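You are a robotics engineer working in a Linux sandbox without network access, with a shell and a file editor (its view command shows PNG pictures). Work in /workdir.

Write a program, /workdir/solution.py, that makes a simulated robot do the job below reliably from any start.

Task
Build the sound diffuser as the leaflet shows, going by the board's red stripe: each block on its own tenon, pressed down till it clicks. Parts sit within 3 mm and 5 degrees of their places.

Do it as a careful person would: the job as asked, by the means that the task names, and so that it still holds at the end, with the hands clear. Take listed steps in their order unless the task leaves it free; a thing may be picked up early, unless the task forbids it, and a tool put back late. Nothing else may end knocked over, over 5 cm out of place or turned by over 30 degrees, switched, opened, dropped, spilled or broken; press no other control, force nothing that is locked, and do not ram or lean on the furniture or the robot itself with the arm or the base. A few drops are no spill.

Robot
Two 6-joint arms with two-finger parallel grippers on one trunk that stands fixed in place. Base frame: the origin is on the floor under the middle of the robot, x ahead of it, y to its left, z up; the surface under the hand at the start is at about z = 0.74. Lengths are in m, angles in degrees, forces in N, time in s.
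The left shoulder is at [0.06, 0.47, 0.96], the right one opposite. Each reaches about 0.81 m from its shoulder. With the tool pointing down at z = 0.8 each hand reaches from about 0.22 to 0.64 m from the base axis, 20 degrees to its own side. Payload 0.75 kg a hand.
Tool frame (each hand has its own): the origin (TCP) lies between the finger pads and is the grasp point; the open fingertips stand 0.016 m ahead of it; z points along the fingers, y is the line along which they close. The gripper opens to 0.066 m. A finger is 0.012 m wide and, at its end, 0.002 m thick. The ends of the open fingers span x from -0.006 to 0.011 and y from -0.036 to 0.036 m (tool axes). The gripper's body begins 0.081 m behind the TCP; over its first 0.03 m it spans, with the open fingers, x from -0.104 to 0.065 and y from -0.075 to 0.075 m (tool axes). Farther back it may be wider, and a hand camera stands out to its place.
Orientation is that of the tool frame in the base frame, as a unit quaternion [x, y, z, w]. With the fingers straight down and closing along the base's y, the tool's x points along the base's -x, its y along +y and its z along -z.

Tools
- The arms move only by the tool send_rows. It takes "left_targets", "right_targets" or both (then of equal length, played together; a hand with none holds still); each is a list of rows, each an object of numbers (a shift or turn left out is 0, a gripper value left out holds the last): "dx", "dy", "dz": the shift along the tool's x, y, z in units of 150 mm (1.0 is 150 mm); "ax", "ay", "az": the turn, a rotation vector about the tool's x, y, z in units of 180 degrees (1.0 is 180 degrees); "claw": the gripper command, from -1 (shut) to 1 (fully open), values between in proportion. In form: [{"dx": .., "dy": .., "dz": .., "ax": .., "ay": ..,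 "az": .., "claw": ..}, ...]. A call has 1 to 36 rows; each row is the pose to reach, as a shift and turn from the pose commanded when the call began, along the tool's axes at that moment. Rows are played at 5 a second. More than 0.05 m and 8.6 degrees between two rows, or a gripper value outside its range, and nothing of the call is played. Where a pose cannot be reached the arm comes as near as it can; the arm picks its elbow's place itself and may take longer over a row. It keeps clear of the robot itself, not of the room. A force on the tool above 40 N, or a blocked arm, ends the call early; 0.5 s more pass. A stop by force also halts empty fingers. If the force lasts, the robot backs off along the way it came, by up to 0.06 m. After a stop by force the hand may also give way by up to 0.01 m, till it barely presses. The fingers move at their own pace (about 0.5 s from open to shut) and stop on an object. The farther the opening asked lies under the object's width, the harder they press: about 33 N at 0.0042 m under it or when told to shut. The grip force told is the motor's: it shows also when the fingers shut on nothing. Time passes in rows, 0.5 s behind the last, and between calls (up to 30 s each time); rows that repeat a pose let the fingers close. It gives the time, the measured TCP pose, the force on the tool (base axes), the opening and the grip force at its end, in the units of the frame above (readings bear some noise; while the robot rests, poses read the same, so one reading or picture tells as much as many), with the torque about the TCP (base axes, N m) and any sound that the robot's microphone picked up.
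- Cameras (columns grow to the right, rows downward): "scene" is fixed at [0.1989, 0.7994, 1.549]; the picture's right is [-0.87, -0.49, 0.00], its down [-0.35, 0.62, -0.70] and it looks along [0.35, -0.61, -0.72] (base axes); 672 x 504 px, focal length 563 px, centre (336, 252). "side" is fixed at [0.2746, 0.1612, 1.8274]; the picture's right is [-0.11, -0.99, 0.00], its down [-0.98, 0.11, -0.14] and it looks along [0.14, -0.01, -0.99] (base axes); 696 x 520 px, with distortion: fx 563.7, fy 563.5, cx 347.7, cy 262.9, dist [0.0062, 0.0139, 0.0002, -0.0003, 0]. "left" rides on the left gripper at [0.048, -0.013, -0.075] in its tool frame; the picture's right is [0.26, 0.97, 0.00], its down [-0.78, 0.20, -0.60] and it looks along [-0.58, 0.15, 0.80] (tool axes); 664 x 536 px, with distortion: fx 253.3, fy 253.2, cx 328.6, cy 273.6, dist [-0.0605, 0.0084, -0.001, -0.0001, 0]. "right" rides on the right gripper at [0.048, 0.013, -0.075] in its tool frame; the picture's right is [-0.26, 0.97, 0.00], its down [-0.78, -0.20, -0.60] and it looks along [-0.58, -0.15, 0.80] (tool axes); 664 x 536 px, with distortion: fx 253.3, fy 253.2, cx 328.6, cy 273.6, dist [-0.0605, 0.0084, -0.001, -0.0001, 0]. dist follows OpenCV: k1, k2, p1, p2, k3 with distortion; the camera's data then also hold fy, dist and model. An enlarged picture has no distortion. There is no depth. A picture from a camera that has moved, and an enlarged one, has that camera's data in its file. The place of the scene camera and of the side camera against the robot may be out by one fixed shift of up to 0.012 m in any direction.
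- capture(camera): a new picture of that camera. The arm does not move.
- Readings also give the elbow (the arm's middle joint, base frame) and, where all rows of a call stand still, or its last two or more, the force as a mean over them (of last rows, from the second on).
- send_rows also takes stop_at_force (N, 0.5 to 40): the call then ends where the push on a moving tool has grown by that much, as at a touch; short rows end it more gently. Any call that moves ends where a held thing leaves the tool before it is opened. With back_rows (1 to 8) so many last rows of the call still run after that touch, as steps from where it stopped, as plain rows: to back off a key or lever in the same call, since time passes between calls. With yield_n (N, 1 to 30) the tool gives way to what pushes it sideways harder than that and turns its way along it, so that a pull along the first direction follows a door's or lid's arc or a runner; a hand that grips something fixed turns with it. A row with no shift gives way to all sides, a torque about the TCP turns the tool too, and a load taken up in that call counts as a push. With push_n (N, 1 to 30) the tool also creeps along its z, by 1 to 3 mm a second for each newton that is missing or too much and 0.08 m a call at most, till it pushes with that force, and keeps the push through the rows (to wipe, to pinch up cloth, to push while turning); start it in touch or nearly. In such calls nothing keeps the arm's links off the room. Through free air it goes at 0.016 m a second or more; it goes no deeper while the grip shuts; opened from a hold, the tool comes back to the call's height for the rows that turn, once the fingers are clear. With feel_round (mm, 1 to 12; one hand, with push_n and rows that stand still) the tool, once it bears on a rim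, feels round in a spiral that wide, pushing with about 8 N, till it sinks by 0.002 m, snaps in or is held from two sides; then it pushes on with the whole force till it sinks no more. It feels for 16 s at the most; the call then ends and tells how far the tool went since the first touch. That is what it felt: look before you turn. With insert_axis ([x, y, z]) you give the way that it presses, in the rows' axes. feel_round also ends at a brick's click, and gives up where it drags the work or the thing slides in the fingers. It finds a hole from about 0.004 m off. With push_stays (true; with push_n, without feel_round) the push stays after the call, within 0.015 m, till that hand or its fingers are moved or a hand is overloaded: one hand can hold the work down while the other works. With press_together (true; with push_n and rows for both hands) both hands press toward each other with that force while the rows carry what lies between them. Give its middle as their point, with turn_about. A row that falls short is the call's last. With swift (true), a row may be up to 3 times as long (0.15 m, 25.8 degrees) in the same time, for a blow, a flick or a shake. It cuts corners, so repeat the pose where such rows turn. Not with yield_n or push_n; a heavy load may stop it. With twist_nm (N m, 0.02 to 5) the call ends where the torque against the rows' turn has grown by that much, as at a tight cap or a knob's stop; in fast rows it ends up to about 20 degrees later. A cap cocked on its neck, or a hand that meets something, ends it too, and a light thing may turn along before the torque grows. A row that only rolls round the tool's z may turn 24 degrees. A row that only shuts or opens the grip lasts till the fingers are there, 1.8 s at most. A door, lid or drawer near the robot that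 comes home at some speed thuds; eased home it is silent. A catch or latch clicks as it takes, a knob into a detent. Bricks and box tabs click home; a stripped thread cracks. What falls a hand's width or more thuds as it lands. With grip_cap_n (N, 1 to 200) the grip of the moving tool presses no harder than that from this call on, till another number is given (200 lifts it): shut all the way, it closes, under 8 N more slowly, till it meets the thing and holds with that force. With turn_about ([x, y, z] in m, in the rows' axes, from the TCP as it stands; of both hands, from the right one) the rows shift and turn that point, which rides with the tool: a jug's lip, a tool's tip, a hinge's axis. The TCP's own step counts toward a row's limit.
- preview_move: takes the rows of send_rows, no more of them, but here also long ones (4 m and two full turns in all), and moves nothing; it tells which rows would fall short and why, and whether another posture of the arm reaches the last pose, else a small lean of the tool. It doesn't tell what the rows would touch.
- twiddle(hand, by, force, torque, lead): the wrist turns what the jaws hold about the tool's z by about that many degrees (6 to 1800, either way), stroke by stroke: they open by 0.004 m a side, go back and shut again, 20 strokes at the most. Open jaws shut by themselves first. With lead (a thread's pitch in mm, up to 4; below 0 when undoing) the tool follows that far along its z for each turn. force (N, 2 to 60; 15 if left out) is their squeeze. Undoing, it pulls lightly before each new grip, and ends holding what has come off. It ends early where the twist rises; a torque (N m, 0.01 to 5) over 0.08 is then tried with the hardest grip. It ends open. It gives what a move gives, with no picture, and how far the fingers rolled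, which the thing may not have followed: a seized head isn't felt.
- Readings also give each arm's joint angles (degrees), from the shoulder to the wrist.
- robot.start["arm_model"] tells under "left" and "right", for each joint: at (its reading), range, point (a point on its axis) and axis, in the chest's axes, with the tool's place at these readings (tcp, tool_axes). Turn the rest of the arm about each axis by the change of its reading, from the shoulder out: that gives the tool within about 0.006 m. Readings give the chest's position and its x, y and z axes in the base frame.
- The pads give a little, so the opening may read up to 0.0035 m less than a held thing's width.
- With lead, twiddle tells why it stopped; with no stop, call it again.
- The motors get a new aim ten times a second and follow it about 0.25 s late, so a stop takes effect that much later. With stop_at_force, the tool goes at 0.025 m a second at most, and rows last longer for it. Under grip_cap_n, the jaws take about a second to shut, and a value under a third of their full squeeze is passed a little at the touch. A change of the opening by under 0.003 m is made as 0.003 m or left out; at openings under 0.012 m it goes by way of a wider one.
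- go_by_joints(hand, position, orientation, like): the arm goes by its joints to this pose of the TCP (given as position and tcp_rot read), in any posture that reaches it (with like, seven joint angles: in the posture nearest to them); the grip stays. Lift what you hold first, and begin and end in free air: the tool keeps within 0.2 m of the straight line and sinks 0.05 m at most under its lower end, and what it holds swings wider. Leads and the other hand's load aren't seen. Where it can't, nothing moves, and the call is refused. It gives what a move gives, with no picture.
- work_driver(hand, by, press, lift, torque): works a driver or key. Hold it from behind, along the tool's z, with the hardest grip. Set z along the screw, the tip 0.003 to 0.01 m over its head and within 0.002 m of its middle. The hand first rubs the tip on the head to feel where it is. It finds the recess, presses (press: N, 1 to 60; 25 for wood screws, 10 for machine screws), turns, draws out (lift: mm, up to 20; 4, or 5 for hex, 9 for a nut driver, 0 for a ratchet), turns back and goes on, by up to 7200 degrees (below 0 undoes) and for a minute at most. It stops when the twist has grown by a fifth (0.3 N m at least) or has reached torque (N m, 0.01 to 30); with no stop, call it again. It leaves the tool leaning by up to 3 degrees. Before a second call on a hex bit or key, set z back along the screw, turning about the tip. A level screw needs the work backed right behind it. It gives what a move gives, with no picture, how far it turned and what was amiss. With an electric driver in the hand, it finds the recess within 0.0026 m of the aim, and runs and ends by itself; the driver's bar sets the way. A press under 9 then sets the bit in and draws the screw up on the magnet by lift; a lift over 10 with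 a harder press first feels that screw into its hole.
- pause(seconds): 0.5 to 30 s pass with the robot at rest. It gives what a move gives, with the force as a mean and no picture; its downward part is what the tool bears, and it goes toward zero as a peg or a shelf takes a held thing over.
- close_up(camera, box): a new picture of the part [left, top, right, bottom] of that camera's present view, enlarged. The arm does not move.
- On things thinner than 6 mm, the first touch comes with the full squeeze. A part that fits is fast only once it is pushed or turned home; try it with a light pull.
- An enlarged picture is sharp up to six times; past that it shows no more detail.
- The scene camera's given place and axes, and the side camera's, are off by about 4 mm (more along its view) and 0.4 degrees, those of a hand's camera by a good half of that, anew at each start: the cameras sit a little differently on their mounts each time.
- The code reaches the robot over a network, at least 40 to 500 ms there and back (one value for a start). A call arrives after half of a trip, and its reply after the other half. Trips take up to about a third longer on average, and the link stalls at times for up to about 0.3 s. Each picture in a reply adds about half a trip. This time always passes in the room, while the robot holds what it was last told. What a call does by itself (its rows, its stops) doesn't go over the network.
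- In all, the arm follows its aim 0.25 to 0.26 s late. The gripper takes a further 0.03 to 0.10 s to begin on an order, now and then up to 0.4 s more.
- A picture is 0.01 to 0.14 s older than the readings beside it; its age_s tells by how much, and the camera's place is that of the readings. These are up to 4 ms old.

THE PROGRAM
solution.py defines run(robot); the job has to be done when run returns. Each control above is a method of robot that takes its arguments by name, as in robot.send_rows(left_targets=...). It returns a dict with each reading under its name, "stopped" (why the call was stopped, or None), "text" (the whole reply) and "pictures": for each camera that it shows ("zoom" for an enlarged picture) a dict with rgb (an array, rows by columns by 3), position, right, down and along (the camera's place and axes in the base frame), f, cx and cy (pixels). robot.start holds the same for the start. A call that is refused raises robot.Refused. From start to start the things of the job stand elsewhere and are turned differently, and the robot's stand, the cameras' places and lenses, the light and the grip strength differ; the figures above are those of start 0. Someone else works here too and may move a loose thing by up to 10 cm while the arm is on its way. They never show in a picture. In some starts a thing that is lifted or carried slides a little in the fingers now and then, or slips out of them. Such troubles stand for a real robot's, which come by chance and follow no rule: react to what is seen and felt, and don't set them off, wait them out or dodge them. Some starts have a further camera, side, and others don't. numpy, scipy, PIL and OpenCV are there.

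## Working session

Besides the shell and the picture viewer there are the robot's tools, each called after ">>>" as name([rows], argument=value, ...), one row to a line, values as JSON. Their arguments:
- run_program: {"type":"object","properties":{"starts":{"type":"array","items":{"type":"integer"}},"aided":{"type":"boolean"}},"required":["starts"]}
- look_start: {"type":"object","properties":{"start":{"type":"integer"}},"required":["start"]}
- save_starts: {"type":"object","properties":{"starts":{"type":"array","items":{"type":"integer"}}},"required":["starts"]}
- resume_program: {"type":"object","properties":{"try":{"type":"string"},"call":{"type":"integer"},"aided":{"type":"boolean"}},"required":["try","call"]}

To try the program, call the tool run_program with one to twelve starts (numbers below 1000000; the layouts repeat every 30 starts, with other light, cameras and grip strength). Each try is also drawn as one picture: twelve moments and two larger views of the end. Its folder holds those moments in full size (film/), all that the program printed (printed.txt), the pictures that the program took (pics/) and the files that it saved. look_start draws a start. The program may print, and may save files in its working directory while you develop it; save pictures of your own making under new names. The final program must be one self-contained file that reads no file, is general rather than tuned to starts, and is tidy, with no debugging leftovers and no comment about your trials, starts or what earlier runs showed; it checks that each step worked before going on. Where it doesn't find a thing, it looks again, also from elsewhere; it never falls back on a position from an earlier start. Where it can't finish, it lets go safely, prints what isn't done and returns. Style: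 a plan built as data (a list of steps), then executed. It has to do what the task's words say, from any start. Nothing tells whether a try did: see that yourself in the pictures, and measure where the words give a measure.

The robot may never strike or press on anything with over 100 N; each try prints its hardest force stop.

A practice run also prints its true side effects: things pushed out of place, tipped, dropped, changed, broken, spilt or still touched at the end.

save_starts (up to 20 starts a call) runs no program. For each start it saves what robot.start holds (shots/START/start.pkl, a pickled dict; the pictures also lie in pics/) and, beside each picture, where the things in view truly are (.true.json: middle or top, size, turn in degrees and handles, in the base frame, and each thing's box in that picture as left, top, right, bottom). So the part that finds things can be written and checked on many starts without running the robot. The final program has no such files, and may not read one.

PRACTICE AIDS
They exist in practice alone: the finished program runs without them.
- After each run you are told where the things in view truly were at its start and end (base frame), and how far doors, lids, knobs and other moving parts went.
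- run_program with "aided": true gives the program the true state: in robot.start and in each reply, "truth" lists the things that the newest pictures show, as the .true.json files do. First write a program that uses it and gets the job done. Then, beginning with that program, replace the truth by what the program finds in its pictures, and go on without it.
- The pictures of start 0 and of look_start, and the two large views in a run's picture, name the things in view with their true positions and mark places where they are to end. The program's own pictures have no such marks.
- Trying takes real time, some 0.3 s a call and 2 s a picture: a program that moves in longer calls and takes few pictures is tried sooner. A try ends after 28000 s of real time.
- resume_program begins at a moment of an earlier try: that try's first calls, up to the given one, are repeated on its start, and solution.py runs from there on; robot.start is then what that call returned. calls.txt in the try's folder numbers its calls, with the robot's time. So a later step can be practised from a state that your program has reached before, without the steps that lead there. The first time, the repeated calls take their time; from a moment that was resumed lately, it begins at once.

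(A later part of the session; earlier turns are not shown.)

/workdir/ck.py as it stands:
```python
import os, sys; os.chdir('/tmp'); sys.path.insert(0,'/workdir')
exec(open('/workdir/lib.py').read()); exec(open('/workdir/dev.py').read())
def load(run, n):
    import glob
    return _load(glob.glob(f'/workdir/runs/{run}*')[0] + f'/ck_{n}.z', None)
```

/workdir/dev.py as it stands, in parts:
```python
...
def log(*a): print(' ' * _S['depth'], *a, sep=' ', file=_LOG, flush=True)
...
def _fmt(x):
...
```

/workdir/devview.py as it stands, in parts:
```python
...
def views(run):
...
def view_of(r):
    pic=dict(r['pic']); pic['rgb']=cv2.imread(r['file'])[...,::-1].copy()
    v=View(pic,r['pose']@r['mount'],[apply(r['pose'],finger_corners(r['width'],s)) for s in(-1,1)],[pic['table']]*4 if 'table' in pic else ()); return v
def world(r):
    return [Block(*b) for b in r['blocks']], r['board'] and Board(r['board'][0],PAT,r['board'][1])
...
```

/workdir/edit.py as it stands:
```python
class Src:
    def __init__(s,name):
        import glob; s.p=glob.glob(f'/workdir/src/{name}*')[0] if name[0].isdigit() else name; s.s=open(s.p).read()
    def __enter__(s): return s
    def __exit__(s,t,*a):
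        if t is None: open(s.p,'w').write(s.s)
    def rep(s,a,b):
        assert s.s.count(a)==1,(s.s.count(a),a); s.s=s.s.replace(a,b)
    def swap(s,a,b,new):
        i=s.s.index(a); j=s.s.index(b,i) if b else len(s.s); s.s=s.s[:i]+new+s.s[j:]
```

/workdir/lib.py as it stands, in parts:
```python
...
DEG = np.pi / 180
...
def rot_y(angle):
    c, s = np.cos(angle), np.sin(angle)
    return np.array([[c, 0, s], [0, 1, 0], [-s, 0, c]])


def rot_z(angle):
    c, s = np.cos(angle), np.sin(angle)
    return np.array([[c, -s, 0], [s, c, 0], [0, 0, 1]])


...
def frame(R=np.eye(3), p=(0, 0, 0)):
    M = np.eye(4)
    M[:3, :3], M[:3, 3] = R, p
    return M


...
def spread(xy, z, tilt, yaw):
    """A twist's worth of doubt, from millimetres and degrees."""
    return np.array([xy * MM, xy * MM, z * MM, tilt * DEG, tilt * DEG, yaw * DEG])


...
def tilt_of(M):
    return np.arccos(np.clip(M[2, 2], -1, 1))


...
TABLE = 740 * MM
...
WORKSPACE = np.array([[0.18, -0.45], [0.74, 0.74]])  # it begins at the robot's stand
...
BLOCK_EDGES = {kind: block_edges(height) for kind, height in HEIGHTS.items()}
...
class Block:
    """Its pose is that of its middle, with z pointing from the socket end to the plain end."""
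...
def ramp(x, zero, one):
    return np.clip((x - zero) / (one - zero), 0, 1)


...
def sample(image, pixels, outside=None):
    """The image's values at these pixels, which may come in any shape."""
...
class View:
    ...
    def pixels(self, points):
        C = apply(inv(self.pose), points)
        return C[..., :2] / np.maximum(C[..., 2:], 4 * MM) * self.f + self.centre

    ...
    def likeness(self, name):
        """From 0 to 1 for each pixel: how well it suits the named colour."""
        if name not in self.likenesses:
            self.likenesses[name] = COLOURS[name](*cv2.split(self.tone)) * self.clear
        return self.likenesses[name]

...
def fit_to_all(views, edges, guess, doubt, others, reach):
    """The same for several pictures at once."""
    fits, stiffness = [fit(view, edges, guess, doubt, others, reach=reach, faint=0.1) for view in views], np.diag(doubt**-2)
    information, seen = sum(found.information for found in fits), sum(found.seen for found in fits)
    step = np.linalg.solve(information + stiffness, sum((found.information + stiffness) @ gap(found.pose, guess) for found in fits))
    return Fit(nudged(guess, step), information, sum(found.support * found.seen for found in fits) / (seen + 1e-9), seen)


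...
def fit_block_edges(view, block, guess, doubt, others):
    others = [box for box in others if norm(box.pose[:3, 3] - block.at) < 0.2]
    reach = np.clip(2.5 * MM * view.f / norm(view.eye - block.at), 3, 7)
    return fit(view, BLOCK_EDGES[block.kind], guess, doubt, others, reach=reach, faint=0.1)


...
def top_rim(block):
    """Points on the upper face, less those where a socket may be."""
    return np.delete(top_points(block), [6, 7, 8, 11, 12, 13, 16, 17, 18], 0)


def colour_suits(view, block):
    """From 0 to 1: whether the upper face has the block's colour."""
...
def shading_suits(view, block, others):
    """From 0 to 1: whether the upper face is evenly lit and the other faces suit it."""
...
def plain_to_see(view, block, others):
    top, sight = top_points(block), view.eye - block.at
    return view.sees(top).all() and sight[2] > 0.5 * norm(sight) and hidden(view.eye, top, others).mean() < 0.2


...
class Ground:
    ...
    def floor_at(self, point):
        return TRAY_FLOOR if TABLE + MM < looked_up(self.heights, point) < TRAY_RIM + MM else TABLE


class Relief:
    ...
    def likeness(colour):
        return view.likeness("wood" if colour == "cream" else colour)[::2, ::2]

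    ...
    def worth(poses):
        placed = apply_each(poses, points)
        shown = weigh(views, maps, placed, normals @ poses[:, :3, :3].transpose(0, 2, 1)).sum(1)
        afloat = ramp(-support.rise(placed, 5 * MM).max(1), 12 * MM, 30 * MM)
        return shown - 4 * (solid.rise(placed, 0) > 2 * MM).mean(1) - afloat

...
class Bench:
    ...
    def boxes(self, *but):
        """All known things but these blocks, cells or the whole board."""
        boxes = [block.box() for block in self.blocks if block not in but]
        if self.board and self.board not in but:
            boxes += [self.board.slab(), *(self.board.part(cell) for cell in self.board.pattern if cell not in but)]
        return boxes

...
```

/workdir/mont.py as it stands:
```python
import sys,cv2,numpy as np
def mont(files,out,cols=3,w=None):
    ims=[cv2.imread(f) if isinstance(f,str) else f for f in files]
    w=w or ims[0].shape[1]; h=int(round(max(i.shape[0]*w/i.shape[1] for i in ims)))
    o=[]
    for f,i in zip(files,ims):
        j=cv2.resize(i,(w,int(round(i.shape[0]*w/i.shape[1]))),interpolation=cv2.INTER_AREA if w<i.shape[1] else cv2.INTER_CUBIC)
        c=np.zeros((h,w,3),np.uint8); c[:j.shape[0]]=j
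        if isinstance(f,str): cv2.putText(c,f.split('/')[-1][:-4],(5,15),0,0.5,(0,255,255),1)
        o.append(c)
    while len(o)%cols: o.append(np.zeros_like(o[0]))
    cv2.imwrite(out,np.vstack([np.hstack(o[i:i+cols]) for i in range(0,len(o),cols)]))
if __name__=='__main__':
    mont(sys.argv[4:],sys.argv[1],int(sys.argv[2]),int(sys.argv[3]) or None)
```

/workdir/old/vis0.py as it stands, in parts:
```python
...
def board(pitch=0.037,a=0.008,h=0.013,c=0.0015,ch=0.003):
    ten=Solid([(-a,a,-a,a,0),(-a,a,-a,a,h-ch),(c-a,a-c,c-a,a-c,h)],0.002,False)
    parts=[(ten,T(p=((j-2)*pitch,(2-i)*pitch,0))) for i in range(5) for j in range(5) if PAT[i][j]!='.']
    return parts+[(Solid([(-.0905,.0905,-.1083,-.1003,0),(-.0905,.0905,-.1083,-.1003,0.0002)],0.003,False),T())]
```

View /workdir/view/m.png

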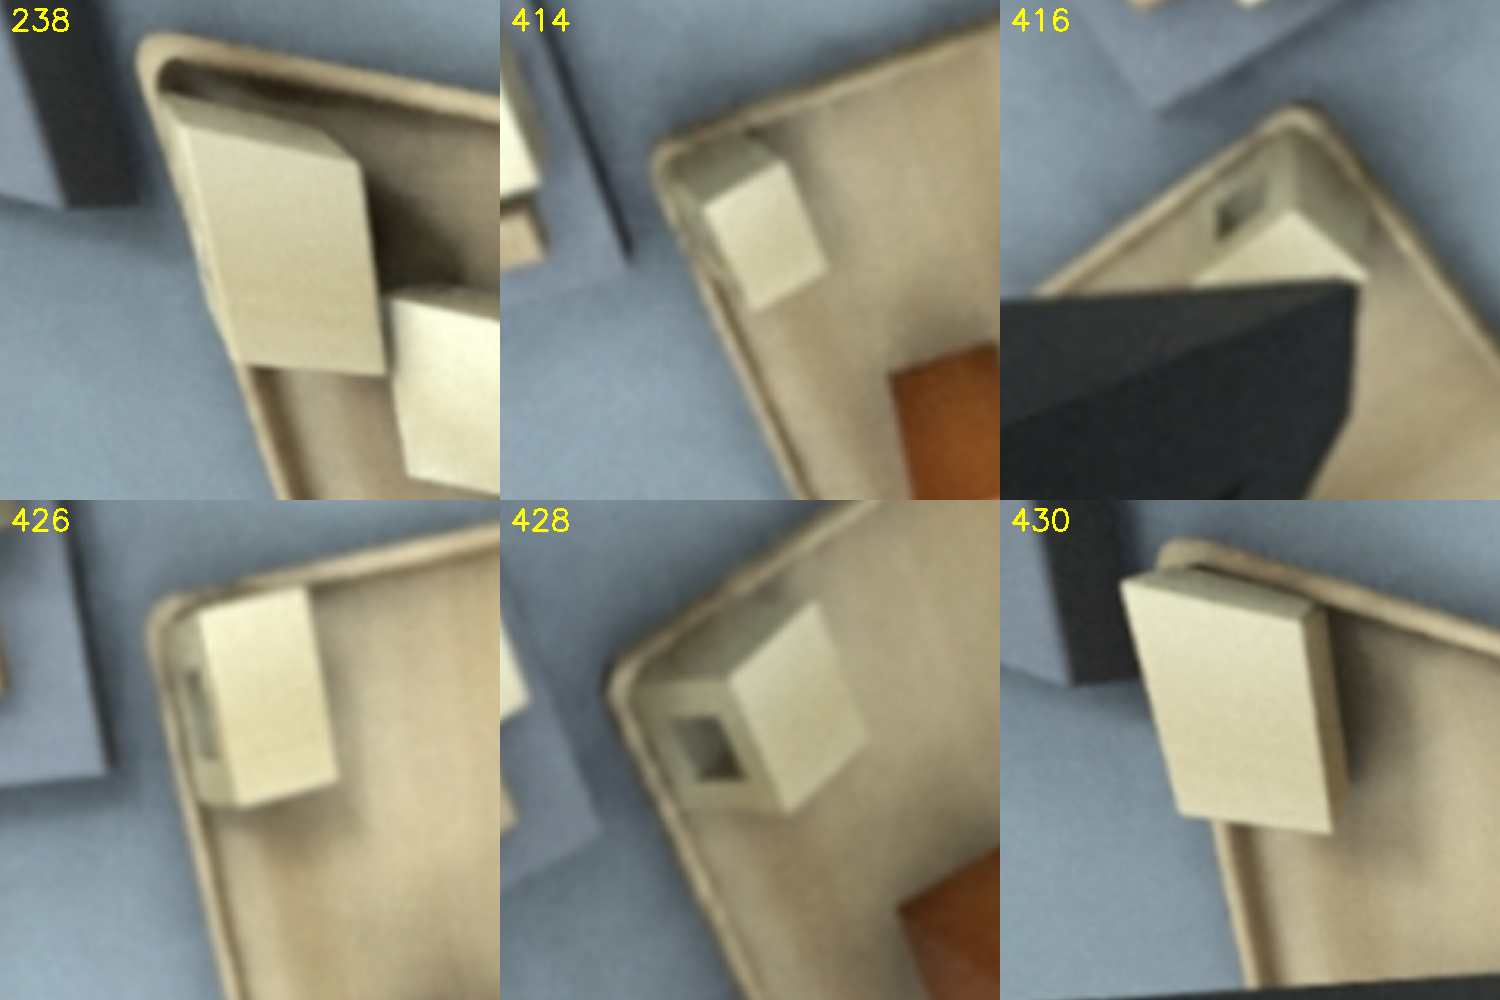

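```bash
cd /workdir; cat offline.py | head -40; cat > t32.py <<'E'
from devview import *
run=sys.argv[1]; at=np.array([float(a) for a in sys.argv[2].split(',')]); V=views(run)
ns=[int(n) for n in sys.argv[3].split(',')]; vs=[view_of(V[n]) for n in ns]
best=None
for yaw in np.arange(0,180,10)*DEG:
  for tilt in (-25,-12,0,12,25):
    pose=frame(rot_z(yaw)@rot_y(np.pi/2+tilt*DEG),at)
    for reach,d in ((6,4),(3,2),(2,0.7)):
        f=fit_to_all(vs,BLOCK_EDGES['cream'],pose,spread(d,d,2*d,2*d),[],reach); pose=f.pose
    if best is None or f.support>best.support: best=f
print(best.pose[:3,3].round(4), tilt_of(best.pose)/DEG, best.support)
np.save('/tmp/best.npy',best.pose)
b=Block('cream',best.pose)
for n in [int(n) for n in sys.argv[4].split(',')]:
    v=view_of(V[n]); f=fit_block_edges(v,b,b.pose,spread(4,3,3,5),[])
    rim=top_rim(b); inside, around = (sample(v.tone, v.pixels(rim + wider * (rim - rim.mean(0)))) for wider in (0, 0.8))
    l,w,g=(inside-around).T
    print(n,'plain',plain_to_see(v,b,[]),'sup %.2f'%f.support,'colour %.2f'%colour_suits(v,b),'like %.2f'%sample(v.likeness('cream'),v.pixels(rim)).mean(),'contrast %.2f'%np.median(l+abs(w)),'shading %.2f'%shading_suits(v,b,[]), inside.mean(0).round(2), around.mean(0).round(2), np.median(g).round(3))
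E
python3 t32.py 038_start184 0.425,0.325,0.765 414,426,428,430 414,416,418,426,428,430,433,454,456,458,494
```

```text
import sys,pickle,glob,time; sys.path.insert(0,'/workdir')
from lib import *
from mont import mont
np.set_printoptions(precision=2, suppress=True, linewidth=200)
PAT={(i,j):dict(C='cream',T='teal',O='orange',K='black')[c] for i,r in enumerate(['O.TKC','CKO.T','TC.OK','.OKC.','KTC.O']) for j,c in enumerate(r) if c!='.'}
KIND=dict(low='cream',short='teal',medium='orange',tall='black')
class Fake:
    def __init__(s,start): s.start=start
def true_board(tr):
    t=[t for t in tr if 'board' in t['name']][0]; return frame(rot_z(t['yaw']*DEG),(*t['centre'][:2],BOARD_TOP))@frame(p=(0,.006,0))
def true_blocks(tr):
    return [Block(KIND[t['name'].split()[0]],frame(rot_z(t['yaw']*DEG)@(rot_y(np.pi/2) if t['tilt']>45 else np.eye(3)),t['centre'])) for t in tr if 'block' in t['name']]
def mkview(a,r):
    M=a.links.pose(r['q']+a.offsets); return View(r['pic'],M@a.mount,[apply(M,finger_corners(r['w'],s)) for s in(-1,1)])
def canvas(v,k=2):
    im=cv2.resize(v.rgb[...,::-1],None,fx=k,fy=k,interpolation=cv2.INTER_CUBIC); c=cv2.resize(v.clear,None,fx=k,fy=k); im[c<.5]=im[c<.5]//2+np.uint8([60,0,60]); return im
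def dots(im,v,edges,pose,own=(),others=(),col=(0,255,0),k=2):
    _,P=edges_in_view(v,edges,pose,own,others)
    for u in (v.pixels(apply(pose,P))+.5)*k-.5: cv2.circle(im,(int(u[0]*16),int(u[1]*16)),10,col,-1,cv2.LINE_AA,4)
    return im
def calibrated(f,show=None,verbose=False):
    d=pickle.load(open(f,'rb')); A={s:Arm(Fake(d['start']),s) for s in('left','right')}; TB=true_board(d['truth']); board=Board(None,PAT)
    for s,a in A.items():
        sights=[]
        for r in d['rec']:
            if r['side']!=s or r['tag']!='board': continue
            v=mkview(a,r); t=time.time(); g,sc=search_board(v,board); t1=time.time(); F=fit_board(v,board,g,spread(10,10,4,4),reach=5); t2=time.time()
            if verbose: print(s,'search %.2f'%sc,gap(g,TB)/spread(1,1,1,1),'fit %.2f %d'%(F.support,F.seen),gap(F.pose,TB)/spread(1,1,1,1),'%.2f %.2f'%(t1-t,t2-t1))
            if show is not None: show.append(dots(canvas(v),v,board.edges(),F.pose,Board(np.eye(4),PAT).parts())[:700])
            if F.support<.4: continue
            sights.append((r['q'],v.pose,F))
            P,m=calibrate(a,sights,level(F.pose,BOARD_TOP) if s=='left' else board.pose,[.05,.05,.2] if s=='left' else [.002,.002,.3*DEG])
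            if s=='left': board.pose=P
        if verbose: print('  cal',a.offsets/DEG,gap(a.mount,a.mount_as_told)/spread(1,1,1,1),'misfit %.2f'%m,(gap(P,TB)/spread(1,1,1,1))[[0,1,5]])
    return d,A,board
[0.42 0.32 0.76] 111.4592251720688 0.6684194084986129
414 plain True sup 0.59 colour 1.00 like 1.00 contrast 0.33 shading 1.00 [0.23 0.39 0.04] [-0.14  0.44  0.05] -0.003
416 plain False sup 0.53 colour 0.00 like 0.00 contrast 0.25 shading 0.00 [-0.37  0.28  0.03] [-0.57  0.29  0.03] -0.008
418 plain True sup 0.66 colour 1.00 like 1.00 contrast 0.53 shading 1.00 [0.19 0.38 0.05] [-0.3   0.45  0.05] 0.002
426 plain True sup 0.69 colour 1.00 like 1.00 contrast 0.45 shading 1.00 [0.29 0.39 0.05] [-0.14  0.31  0.03] 0.016
428 plain True sup 0.54 colour 1.00 like 1.00 contrast 0.29 shading 1.00 [0.2  0.4  0.05] [-0.1   0.45  0.05] 0.006
430 plain True sup 0.84 colour 1.00 like 1.00 contrast 0.74 shading 1.00 [0.31 0.37 0.04] [-0.33  0.32  0.02] 0.005
433 plain False sup 0.75 colour 0.00 like 0.00 contrast 0.17 shading 0.20 [-0.17  0.5   0.05] [-0.3   0.47  0.04] 0.011
454 plain False sup 0.65 colour 0.00 like 0.19 contrast 0.22 shading 1.00 [0.19 0.43 0.06] [-0.03  0.44  0.05] 0.007
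456 plain True sup 0.64 colour 0.83 like 1.00 contrast 0.25 shading 1.00 [0.24 0.39 0.05] [-0.01  0.31  0.04] 0.008
458 plain True sup 0.65 colour 1.00 like 1.00 contrast 0.50 shading 1.00 [0.25 0.39 0.05] [-0.1   0.3   0.04] 0.01
494 plain True sup 0.67 colour 1.00 like 1.00 contrast 0.47 shading 1.00 [0.29 0.39 0.05] [-0.12  0.3   0.03] 0.016
```

```bash
cd /workdir; awk 'NR>707' runs/038_start184/log.txt | grep -v "^ *move\|find_blocks -> ()" | cut -c1-200 | sed -n 1,70p; cat src/65_planning.py
```

```text
     note_blocks -> v496 cream1 teal4 orange5 black5 
 fit_block((4, 2)) #496 t933
  peer_at_ends(<cream [0.421, 0.329, 0.762] tilt90 m0.36 e0.0>) #496 t933
    note_blocks -> v498 cream0 teal4 orange5 black5 
  make_room((<cream [0.421, 0.329, 0.762] tilt90 m0.25 e0.0>)) #498 t936
   make_room -> False 
  dislodge((<cream [0.421, 0.329, 0.762] tilt90 m0.25 e0.0>)) #498 t936
   dislodge -> False 
  !! fit_block no cream block can be brought within reach
 recover() #498 t936
  check_board() #499 t938
    follow_board -> <Fit [[334.6, 188.3, 761.9] y-89.3 t0.1] sup0.81 seen1721> 
    note_blocks -> v501 cream0 teal4 orange5 black5 
  take_stock([0.416, 0.453, 0.868]) #501 t941
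    note_blocks -> v503 cream0 teal4 orange5 black5 
   scrutinise([0.416, 0.453, 0.77]) #503 t944
     note_blocks -> v505 cream0 teal4 orange5 black5 
     note_blocks -> v507 cream0 teal4 orange5 black5 
     note_blocks -> v509 cream0 teal4 orange5 black5 
     find_stray -> (<cream [0.421, 0.325, 0.773] tilt110 m0.83 e0.0>, 0.003116) cpu4.4
   scrutinise([0.335, 0.188, 0.762]) #509 t957
     note_blocks -> v511 cream0 teal4 orange5 black5 
     note_blocks -> v513 cream0 teal4 orange5 black5 
     note_blocks -> v515 cream0 teal4 orange5 black5 
     find_stray -> (<cream [0.548, -0.011, 0.805] tilt73 m0.36 e0.0>, 0.1111) cpu4.4
    note_blocks -> v517 cream0 teal4 orange5 black5 
    note_blocks -> v519 cream0 teal4 orange5 black5 
    note_blocks -> v521 cream0 teal4 orange5 black5 
    note_blocks -> v523 cream0 teal4 orange5 black5 
    note_blocks -> v525 cream0 teal4 orange5 black5 
    note_blocks -> v527 cream0 teal4 orange5 black5 
    note_blocks -> v529 cream0 teal4 orange5 black5 
    note_blocks -> v531 cream0 teal4 orange5 black5 
    note_blocks -> v533 cream0 teal4 orange5 black5 
    note_blocks -> v536 cream0 teal4 orange5 black5 
    note_blocks -> v538 cream0 teal4 orange5 black5 
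    note_blocks -> v540 cream0 teal4 orange5 black5 
   scrutinise([0.47, 0.33, 0.77]) #540 t1027
      find_blocks -> (<cream [0.421, 0.329, 0.761] tilt90 m0.61 e0.0>) 
     note_blocks -> v543 cream1 teal4 orange5 black5 
  clear_board() #543 t1034
  draw_board() #543 t1034
   check_board() #543 t1034
     follow_board -> <Fit [[334.9, 188.3, 762.1] y-89.3 t0.2] sup0.81 seen1737> 
     note_blocks -> v545 cream1 teal4 orange5 black5 
 fit_block((4, 2)) #545 t1036
  peer_at_ends(<cream [0.421, 0.329, 0.762] tilt90 m0.31 e0.0>) #545 t1036
    note_blocks -> v547 cream0 teal4 orange5 black5 
  make_room((<cream [0.421, 0.329, 0.762] tilt90 m0.23 e0.0>)) #547 t1040
   make_room -> False 
  dislodge((<cream [0.421, 0.329, 0.762] tilt90 m0.23 e0.0>)) #547 t1040
   dislodge -> False 
  !! fit_block no cream block can be brought within reach
 recover() #547 t1040
  check_board() #548 t1042
    follow_board -> <Fit [[335.0, 188.2, 762.0] y-89.3 t0.2] sup0.81 seen1715> 
    note_blocks -> v550 cream0 teal4 orange5 black5 
  take_stock([0.417, 0.448, 0.869]) #550 t1044
    note_blocks -> v552 cream0 teal4 orange5 black5 
   scrutinise([0.417, 0.448, 0.77]) #552 t1048
     note_blocks -> v554 cream0 teal4 orange5 black5 
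     note_blocks -> v556 cream0 teal4 orange5 black5 
     note_blocks -> v558 cream0 teal4 orange5 black5 
     find_stray -> (<cream [0.421, 0.325, 0.77] tilt109 m0.76 e0.0>, 0.003163) cpu4.3
   scrutinise([0.335, 0.188, 0.762]) #558 t1061
     note_blocks -> v560 cream0 teal4 orange5 black5 
     note_blocks -> v562 cream0 teal4 orange5 black5 
     note_blocks -> v564 cream0 teal4 orange5 black5 
     find_stray -> (<cream [0.56, 0.041, 0.767] tilt132 m0.30 e0.0>, 0.1006) cpu4.1
    note_blocks -> v566 cream0 teal4 orange5 black5 


# ---------------------------------------------------------------- planning grasps

PAD = np.array([3, 0, 8]) * MM  # the middle of the finger pads, in tool axes
TIP = np.array([4, 0, 16]) * MM  # the middle of the shut fingertips
QUARTERS = np.array([frame(rot_z(k * np.pi / 2)) for k in range(4)])
FITTING_LEAN = 21 * DEG  # the most that the tool leans while it fits a block
EASY_REACH = 0.49  # from the left shoulder, for fitting
SIGHTING_REACH = 0.76  # from the right shoulder, for seeing the board well
CRAMPED = 9  # the cost of room from which a grasp is no longer planned


@dataclass
class Grasp:
    arm: Arm
    hold: np.ndarray  # the block's pose in tool axes once the fingers are shut
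    skew: float = 0.0  # how far the shutting fingers turn the block about the vertical
    cost: float = 0.0

    @property
    def width(self):
        return SIDE * (np.cos(self.skew) + abs(np.sin(self.skew)))

    def tool_at(self, pose):
        return nudged(pose, np.r_[np.zeros(5), self.skew]) @ inv(self.hold)

    def slant(self, face):
        """The cost of the tool's lean when the block is put down on this face."""
        lean = np.arccos(np.clip(self.hold[2, :3] @ face, -1, 1))
        return (lean / (25 * DEG)) ** 2 + 10 * ramp(lean, 45 * DEG, 60 * DEG) if lean < 62 * DEG else np.inf


def lean_of(M):
    return np.arccos(np.clip(-M[..., 2, 2], -1, 1))


def working_effort(arm, M, headroom=70 * MM):
    """The effort of working at a pose, which the hand comes down to from above; more if it was tried in vain."""
    repeats = sum((norm(M[..., :3, 3] - T[:3, 3]) < 20 * MM) & ((M * T)[..., :3, :3].sum((-2, -1)) > 2.85) for T in arm.tried)
    return np.maximum(arm.links.effort(M), 0.5 * arm.links.effort(raised(M, headroom))) + (lean_of(M) / (25 * DEG)) ** 2 + 3 * repeats


def crowding(relief, body):
    """The cost of bringing these points of the hand's body so near to things."""
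    return CRAMPED * ramp(relief.rise(body, 15 * MM).max(-1), -24 * MM, -5 * MM) ** 2


def rough_costs(arm, poses, relief, headroom=70 * MM):
    """For each in a stack of tool poses, the effort and roughly the crowding."""
    costs = working_effort(arm, poses, headroom)
    costs[costs < np.inf] += 2 * crowding(relief, apply_each(poses[costs < np.inf], BODY_SKETCH))
    return costs


def elbow_room(relief, M, width):
    """The opening, and the cost of the room that is left round the hand, for a thing of this width at the pose."""
    body = apply(M, BODY_POINTS)
    if relief.rise(body, 7.5 * MM).max() < 0:
        for play, margin, dip, cost in ((15, 12.5, 0, 0), (11, 10, 1, 0.3), (8, 7.5, 1, 0.8), (6, 5, 1, 2), (5, 2.5, 1, 4), (4, 0, 1, 8), (3, 0, 4, CRAMPED)):
            opening = min(width + 2 * play * MM, FULL_OPENING)
            if relief.rise(apply(M, finger_points(opening)), margin * MM).max() < dip * MM:
                return opening, cost + crowding(relief, body)
    return None, np.inf


def holds_on(block, leans, aside=0.0, shallower=0.0):
    """The block's poses in tool axes for grasps from above on two opposite flanks."""
    holds, half = [], block.box().half
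    for y in (*np.eye(3)[:2], *-np.eye(3)[:2]):
        x = np.cross(block.pose[2, :3], y)
        if norm(x) < 0.65:
            continue
        R = np.stack([x / norm(x), y, np.cross(x / norm(x), y)], 1)
        top = 1 / np.max(abs(R[:, 2]) / half)
        on_end = abs(R[2, 2]) > 0.7
        anchor = R[:, 0] * aside - R[:, 2] * (top - min((7 if on_end else 12) * MM, 2 * top - 19 * MM) + shallower)
        for along, lean in itertools.product([0] if on_end else [0, half[2] - 12 * MM], leans):
            S = R @ rot_y(-lean)
            holds.append(inv(frame(S, anchor + (0, 0, along) - S @ PAD)))
    return np.array(holds).reshape(-1, 4, 4)


def grasps_on(block, arm, relief, most_lean, face=None, tightest=CRAMPED):
    """The grasps that the arm can reach and has room for, the best first; face is the one to put it down on."""
    leans = np.arange(-60, 61, 5) * DEG
    if abs(block.pose[2, 2]) > 0.95:
        manners = [(skew * DEG, 0, 0, 0.5 * bool(skew) + (skew / 20) ** 2 + 8 * (abs(skew) > 20)) for skew in range(-30, 31, 10)]
    else:
        manners = [(0, 0, 0, 0), (0, 0, 5 * MM, 1.5)]
    grasps = []
    for skew, aside, shallower, cost in manners + [(0, -7 * MM, 0, 5), (0, 7 * MM, 0, 5)]:
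        holds = holds_on(block, leans[abs(leans) < most_lean], aside, shallower)
        poses = nudged(block.pose, np.r_[np.zeros(5), skew]) @ np.linalg.inv(holds)
        grasps += [Grasp(arm, hold, skew, cost + effort) for hold, effort in zip(holds, working_effort(arm, poses)) if effort < np.inf]
    roomy = []
    for grasp in sorted(grasps, key=lambda grasp: grasp.cost):
        cost = elbow_room(relief, grasp.tool_at(block.pose), grasp.width)[1] if face is None or grasp.slant(face) < np.inf else np.inf
        if cost < tightest:
            grasp.cost += cost
            roomy.append(grasp)
        if len(roomy) == 40:
            break
    return sorted(roomy, key=lambda grasp: grasp.cost)


def edges_round(board, cell):
    """The heights of all that a block's foot might land on as it comes down on the cell, the highest first."""
    around = {c: HEIGHTS[board.pattern[c]] for c in board.filled if np.abs(np.subtract(c, cell)).max() == 1}
    beside = [height for c, height in around.items() if c[0] == cell[0] or c[1] == cell[1]]
    return sorted({TENON_HEIGHT, max(around.values(), default=TENON_HEIGHT), *beside}, reverse=True)


def plan_fitting(arm, hold, board, cell, relief):
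    """(cost, quarter turn, opening to let go with) for setting a block that is held like this on the cell.

    It favours poses in which the camera sees the block's flank, and much of the board beside it.
    """
    seat, eye = board.seat(cell), arm.mount[:3, 3]
    flank = abs(apply(inv(hold), eye)[:2]).max() - SIDE / 2
    blindness = (seat.height / (50 * MM) * max(25 * MM - flank, 0) / (8 * MM)) ** 2
    poses = seat.pose @ QUARTERS @ inv(hold)
    marks = np.array([part.pose[:3, 3] for part in board.parts()])
    options = [(np.inf, None, None)]
    for M, quarter, effort in zip(poses, QUARTERS, working_effort(arm, poses, edges_round(board, cell)[0] + 25 * MM)):
        if effort < np.inf:
            x, y, z = (apply(inv(raised(M, 20 * MM)), marks) - eye).T
            aside = abs(y + eye[1]) > SIDE
            landmarks = np.sum((x < z * np.tan(10 * DEG)) & (x > -z * np.tan(np.where(aside, 25, 10) * DEG)))
            opening, cost = elbow_room(relief, M, SIDE)
            options.append((effort + 0.3 * cost + blindness + 4 / (1 + landmarks), quarter, opening))
    return min(options, key=lambda option: option[0])


def free_spots(relief, margin):
    """Points on the bare table with nothing within the margin."""
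    spots = level_grid(TABLE, 20 * MM).reshape(-1, 3)
    return spots[relief.rise(spots, margin) < MM]


def next_grasp_costs(block, poses, arms, relief):
    """For a block put down in each of the poses, the cost of the grasp that would come next."""
    sample_block = block.placed(poses[0])
    if sample_block.pose[2, 2] < -0.9:
        holds, arms = holds_on(sample_block, np.array([-45, 45]) * DEG), arms.values()
    elif sample_block.upright:
        holds, arms = holds_on(sample_block, np.arange(0, FITTING_LEAN, 5 * DEG)), [arms["left"]]
    else:
        holds, arms = holds_on(sample_block, np.array([-40, 40]) * DEG), arms.values()
        holds = holds[holds[:, 2, 2] < 0]
    tools = poses[:, None] @ np.linalg.inv(holds)
    return np.min([rough_costs(arm, tools, relief).min(1) for arm in arms], axis=0)


def put_downs(block, grasps, face, arms, relief):
    """Yields (grasp, pose) for putting the block on the bare table on this face, the best first."""
    grasps = sorted((grasp for grasp in grasps if grasp.slant(face) < np.inf), key=lambda grasp: grasp.cost + grasp.slant(face))[:12]
    if not grasps:
        return
    across = np.roll(abs(face), 1)
    flat, rise = np.array([across, np.cross(-face, across), -face]), abs(face) @ block.box().half
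    size = norm(block.box().half * (1 - abs(face)))
    for margin in (size + 40 * MM, size + 25 * MM, size + 10 * MM):
        spots = free_spots(relief, margin)
        yaws = np.arange(0, 360, 15) * DEG
        poses = np.array([frame(rot_z(yaw) @ flat, spot + (0, 0, rise)) for spot in spots[:: 1 + len(spots) // 300] for yaw in yaws])
        if len(poses) == 0:
            continue
        onward = next_grasp_costs(block, poses, arms, relief) + 5 * norm(poses[:, :3, 3] - block.at)
        poses, onward = poses[onward < 20], onward[onward < 20]
        costs = np.array([grasp.cost + rough_costs(grasp.arm, poses @ inv(grasp.hold), relief, 40 * MM) + onward for grasp in grasps])
        for index in np.argsort(costs, axis=None)[:600]:
            i, j = np.unravel_index(index, costs.shape)
            if costs[i, j] < np.inf and elbow_room(relief, poses[j] @ inv(grasps[i].hold), SIDE)[1] < 3:
                yield grasps[i], poses[j]


SOCKET_DOWN = [np.array([0.0, 0, -1])]
FLANK_DOWN = [*np.eye(3)[:2], *-np.eye(3)[:2]]


def plan_move(block, arms, relief, held=None, faces=SOCKET_DOWN + FLANK_DOWN):
    """(grasp, pose) that brings the block nearer to standing upright where the left arm can take it, or None.

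    held is the grasp to keep, if the block is in a hand already.
    """
    for face in sorted(faces, key=lambda face: (face[2], block.pose[2, :3] @ face)):
        if face[2] and not (block.ends_known or block.upright):
            continue
        grasps = [held] if held else [grasp for arm in arms.values() for grasp in grasps_on(block, arm, relief, 61 * DEG, face)]
        for grasp, pose in itertools.islice(put_downs(block, grasps, face, arms, relief), 0, 60, 6):
            there = block.placed(pose)
            if there.upright and grasps_on(there, arms["left"], relief, FITTING_LEAN):
                return grasp, pose
            if not there.upright and plan_move(Block(block.kind, pose, 1.0), arms, relief, faces=SOCKET_DOWN):
                return grasp, pose
    return None


def plan_clearing(block, arms, relief):
    """(grasp, pose) that takes the block to open ground on the face that it lies on, or None."""
    face = -nearest_turn(np.eye(3), block.pose[:3, :3])[2]
    grasps = [grasp for arm in arms.values() for grasp in grasps_on(block, arm, relief, 61 * DEG, face, np.inf)]
    return next(put_downs(block, grasps, face, arms, relief), None)


def plan_lowering(arm, relief):
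    """A tool pose from which the held block, however it hangs, can be lowered onto bare table."""
    length = arm.held.height + SIDE
    for margin in np.array([90, 60, 40, 25]) * MM:
        turns = [rot_z(yaw) @ arm.pose[:3, :3] for yaw in np.arange(0, 360, 30) * DEG]
        poses = np.array([frame(R, spot + (0, 0, 20 * MM)) for spot in free_spots(relief, margin) for R in turns]).reshape(-1, 4, 4)
        costs = rough_costs(arm, poses, relief, length) if len(poses) else [np.inf]
        if min(costs) < np.inf:
            return raised(poses[np.argmin(costs)], length)
    raise Trouble("there is no room to put the block down")


def plan_shove(block, arms, relief, relief_with_block):
    """(arm, tool pose, shift) for moving a block with the shut fingertips to where it can be grasped, or None.

    They push it from behind or, where there is no room for that, press on its top and draw it along.
    """
    hand, core = np.vstack([finger_points(0), BODY_POINTS]), apply(block.pose, CORNERS * (block.box().half - 4 * MM))
    turns = [rot_z(yaw) @ rot_y(np.pi - lean) for yaw in np.arange(0, 360, 30) * DEG for lean in np.array([0, 20, 30, 40]) * DEG]
    top, options = top_points(block).mean(0), [(np.inf, None)]
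    squat = abs(block.pose[2, :3]).max() > 0.97 and top[2] - block.at[2] < 0.6 * SIDE
    on_top = [(top + (ahead, 0, -3.5 * MM), relief, 3) for ahead in (0, 9 * MM) if squat]
    for yaw, length in itertools.product(np.arange(0, 360, 30) * DEG, np.array([25, 50, 90]) * MM):
        way, flank = rot_z(yaw)[:, 0], top - (0, 0, 10 * MM)
        behind = flank - way * (0.1 * (1 - entry(flank - 0.1 * way, flank, block.box())) + 14 * MM)
        path, shift = np.linspace(0, 1, 8)[:, None, None] * way, frame(p=way * (length + 8 * MM))
        starts = []
        for tip, surroundings, cost in [(behind, relief_with_block, 0), *on_top]:
            poses = np.array([frame(R, tip - R @ TIP) for R in turns])
            poses = poses[surroundings.rise(apply_each(poses, hand), 2.5 * MM).max(1) < 0]
            clear = relief.rise(apply_each(poses, hand) + path[:, None] * (length + 8 * MM), 2.5 * MM).max((0, 2)) < 0
            starts += [(start, cost) for start in poses[clear]]
        if starts:
            rubbing = np.clip(relief.rise(core + path * length, 0) / (10 * MM), 0, 3).sum(1)
            there = block.placed(frame(p=way * length) @ block.pose)
            onward = min([15, *(grasp.cost for arm in arms.values() for grasp in grasps_on(there, arm, relief, 21 * DEG))])
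            onward += 0.5 * np.maximum(rubbing - rubbing[0], 0).sum() + 20 * length
            for arm, (start, cost) in itertools.product(arms.values(), starts):
                options.append((onward + cost + working_effort(arm, start) + working_effort(arm, shift @ start), (arm, start, shift)))
    return min(options, key=lambda option: option[0])[1]


def plan_drag(board, arms, relief):
    """The shift along the table that brings the board within the left arm's easy reach and the right one's sight."""
    outline = np.array([(-1, -1, -1), (1, -1, -1), (1, 1, -1), (-1, 1, -1)]) * board.slab().half
    outline = apply(board.slab().pose, np.linspace(outline, np.roll(outline, -1, 0), 12).reshape(-1, 3)) + (0, 0, 3 * MM)
    cells = apply(board.pose, [board.spot(cell) for cell in board.pattern if cell not in board.filled])
    shifts = level_grid(0, 10 * MM, np.array([[-0.3, -0.2], [0.1, 0.2]])).reshape(-1, 3)
    swept = outline + shifts[:, None, None] * np.linspace(0, 1, 13)[:, None, None]
    rubbing = np.clip(relief.rise(swept, 0) / (10 * MM), 0, 3).sum(2)
    touching = ((relief.rise(swept[:, -1], 12.5 * MM) > 0) | (swept[:, -1, :, 0] < WORKSPACE[0, 0] + 22 * MM)).sum(1)
    stretch = norm((cells + shifts[:, None] - arms["left"].links.shoulder)[..., :2]).max(1) - EASY_REACH
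    distance = norm((board.pose[:3, 3] + shifts - arms["right"].links.shoulder)[:, :2]) - SIGHTING_REACH
    excess = np.maximum([stretch / (10 * MM), distance / (15 * MM) * (not board.filled)], 0)
    costs = (excess**2).sum(0) + 3 * np.maximum(rubbing - rubbing[:, :1], 0).sum(1) + 4 * touching + 3 * norm(shifts)
    gain = costs[np.argmin(norm(shifts))] - costs.min()
    return shifts[np.argmin(costs)] if gain > (25 if board.filled else 4) else None
```

```bash
cd /workdir; python3 - <<'E'
from edit import Src
with Src('62') as f:
    f.rep('''                found.append((Block(kind, pose, merit=drawn.support), worth(pose[None])[0]))
''','''                stray = Block(kind, pose, merit=drawn.support)
                found.append((stray, worth(pose[None])[0] + 0.25 * stands_out(views, stray, ground)))
''')
    f.rep('''def find_stray(views''','''def stands_out(views, block, ground):
    """From 0 to 1: whether a cream block on a tray, where its hue tells little, is paler than the wood round it."""
    on_wood = block.kind == "cream" and ground.floor_at(block.at) > TABLE
    return on_wood * ramp(np.median([colour_suits(view, block) for view in views]), 0.5, 1)


def find_stray(views''')
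E
cat src/*.py > lib.py
cat > t33.py <<'E'
import re, sys, glob
sys.path.insert(0,'/workdir')
from devview import views, view_of, world
exec(open('/workdir/ck.py').read())
run=sys.argv[1]; V=views(run); d=glob.glob(f'/workdir/runs/{run}*')[0]
cks=sorted(int(f.split('_')[-1][:-2]) for f in glob.glob(d+'/ck_*.z'))
point=None; ns=[]; count=0
for line in open(d+'/log.txt'):
    m=re.search(r'scrutinise\(\[([-\d.]+), ([-\d.]+)',line)
    if m: point=np.array([*np.clip([float(m[1]),float(m[2])],*WORKSPACE),TABLE+.06]); ns=[]
    m=re.search(r'note_blocks -> v(\d+)',line)
    if m: ns.append(int(m[1]))
    if 'find_stray ->' in line and ('<cream' in line or len(sys.argv)>3):
        j=load(run,max([c for c in cks if c<=ns[0]] or cks[:1])); bs,board=world(V[ns[-1]])
        j.blocks=[Block(b.kind,b.pose) for b in bs]; j.board.pose=board.pose; j.board.filled=board.filled
        s,w=find_stray([view_of(V[n]) for n in ns],'cream',point,0.18,j.boxes(),j.ground)
        print(run[-3:],ns,point[:2].round(2),_fmt(s),'%.2f'%w,'ACCEPT' if s.merit>.6 and w>.05 else 'follow' if w>.2 else '', '  was',line.strip()[14:70],flush=True); count+=1
        if count>=int(sys.argv[2]): break
E
(python3 t33.py 038_start184 14 > /tmp/a.txt 2>&1 &) ; python3 t33.py 038_start186 14; sleep 20; cat /tmp/a.txt
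```

```text
186 [126, 128, 130] [0.34 0.37] <cream [0.423, 0.447, 0.768] tilt94 m0.52 e0.0> 0.19    was (<cream [0.49, 0.441, 0.799] tilt82 m0.40 e0.0>, 0.0148)
186 [132, 134, 136] [0.36 0.23] <cream [0.469, 0.033, 0.758] tilt1 m0.86 e0.0> -1.01    was (<cream [0.468, 0.052, 0.801] tilt41 m0.36 e0.0>, -0.006
186 [354, 356, 358] [0.4  0.28] <cream [0.426, 0.445, 0.768] tilt89 m0.73 e0.0> 0.23 ACCEPT   was (<cream [0.426, 0.445, 0.768] tilt89 m0.73 e0.0>, -0.025
186 [360, 362, 364] [0.36 0.23] <cream [0.553, 0.048, 0.823] tilt99 m0.47 e0.0> 0.07    was (<cream [0.551, 0.045, 0.814] tilt126 m0.40 e0.0>, 0.079
186 [404, 406, 408] [0.52 0.04] <cream [0.671, -0.066, 0.773] tilt93 m0.34 e0.0> 0.31 follow   was (<cream [0.688, -0.132, 0.748] tilt2 m0.35 e0.0>, 0.0025
186 [410, 412, 414] [0.36 0.23] <cream [0.575, 0.397, 0.77] tilt46 m0.28 e0.0> 0.05    was (<cream [0.513, 0.398, 0.799] tilt92 m0.32 e0.0>, 0.0393
186 [469, 471, 473] [0.34 0.05] <cream [0.489, -0.108, 0.795] tilt60 m0.35 e0.0> 0.14    was (<cream [0.496, -0.11, 0.792] tilt113 m0.34 e0.0>, 0.141
186 [475, 477, 479] [0.36 0.23] <cream [0.522, 0.405, 0.75] tilt15 m0.28 e0.0> 0.09    was (<cream [0.579, 0.396, 0.773] tilt137 m0.29 e0.0>, 0.042
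186 [527, 529, 531] [0.56 0.21] <cream [0.568, 0.013, 0.847] tilt87 m0.69 e0.0> 0.11 ACCEPT   was (<cream [0.567, 0.035, 0.829] tilt80 m0.61 e0.0>, 0.0512
186 [564, 566, 568] [0.54 0.3 ] <cream [0.438, 0.404, 0.757] tilt150 m0.42 e0.0> 0.07    was (<cream [0.559, 0.409, 0.756] tilt29 m0.24 e0.0>, 0.0055
186 [570, 572, 574] [0.36 0.23] <cream [0.526, 0.401, 0.762] tilt60 m0.28 e0.0> 0.14    was (<cream [0.519, 0.402, 0.792] tilt91 m0.30 e0.0>, 0.0548
184 [127, 129, 131] [0.41 0.15] <cream [0.45, -0.013, 0.757] tilt2 m0.89 e0.0> -0.25    was (<cream [0.428, 0.327, 0.769] tilt17 m0.59 e0.0>, -6.048
184 [133, 135, 137] [0.34 0.19] <cream [0.441, 0.34, 0.797] tilt62 m0.39 e0.0> 0.01    was (<cream [0.441, 0.34, 0.797] tilt62 m0.39 e0.0>, 0.00638
184 [165, 167, 169] [0.47 0.08] <cream [0.632, -0.099, 0.806] tilt56 m0.38 e0.0> 0.01    was (<cream [0.627, -0.077, 0.811] tilt58 m0.32 e0.0>, -0.06
184 [171, 173, 175] [0.3  0.08] <cream [0.489, -0.052, 0.805] tilt71 m0.32 e0.0> 0.01    was (<cream [0.481, -0.047, 0.814] tilt25 m0.31 e0.0>, 0.008
184 [364, 366, 368] [0.3  0.15] <cream [0.425, 0.326, 0.76] tilt109 m0.51 e0.0> 0.23 follow   was (<cream [0.425, 0.326, 0.76] tilt109 m0.51 e0.0>, -0.000
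184 [370, 372, 374] [0.34 0.19] <cream [0.421, 0.327, 0.764] tilt94 m0.32 e0.0> 0.25 follow   was (<cream [0.421, 0.327, 0.764] tilt94 m0.32 e0.0>, -0.002
184 [408, 410, 412] [0.3  0.08] <cream [0.371, 0.261, 0.777] tilt3 m0.91 e0.0> -0.35    was (<cream [0.371, 0.261, 0.777] tilt3 m0.91 e0.0>, -0.3517
184 [414, 416, 418] [0.3  0.33] <cream [0.423, 0.326, 0.76] tilt102 m0.59 e0.0> 0.25 follow   was (<cream [0.423, 0.326, 0.76] tilt102 m0.59 e0.0>, -0.000
184 [420, 422, 424] [0.47 0.08] <cream [0.503, -0.036, 0.83] tilt88 m0.33 e0.0> 0.10    was (<cream [0.487, -0.043, 0.811] tilt99 m0.26 e0.0>, 0.036
184 [454, 456, 458] [0.52 0.23] <cream [0.421, 0.325, 0.763] tilt111 m0.63 e0.0> 0.20 ACCEPT   was (<cream [0.421, 0.325, 0.763] tilt111 m0.64 e0.0>, 0.003
184 [460, 462, 464] [0.34 0.19] <cream [0.422, 0.331, 0.764] tilt86 m0.27 e0.0> -0.00    was (<cream [0.422, 0.331, 0.764] tilt86 m0.27 e0.0>, -0.000
184 [505, 507, 509] [0.42 0.45] <cream [0.419, 0.325, 0.771] tilt69 m0.54 e0.0> 0.31 follow   was (<cream [0.421, 0.325, 0.773] tilt110 m0.83 e0.0>, 0.003
184 [511, 513, 515] [0.34 0.19] <cream [0.442, 0.313, 0.764] tilt84 m0.34 e0.0> -0.02    was (<cream [0.548, -0.011, 0.805] tilt73 m0.36 e0.0>, 0.111
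184 [554, 556, 558] [0.42 0.45] <cream [0.422, 0.323, 0.768] tilt119 m0.83 e0.0> 0.36 ACCEPT   was (<cream [0.421, 0.325, 0.77] tilt109 m0.76 e0.0>, 0.0031
```

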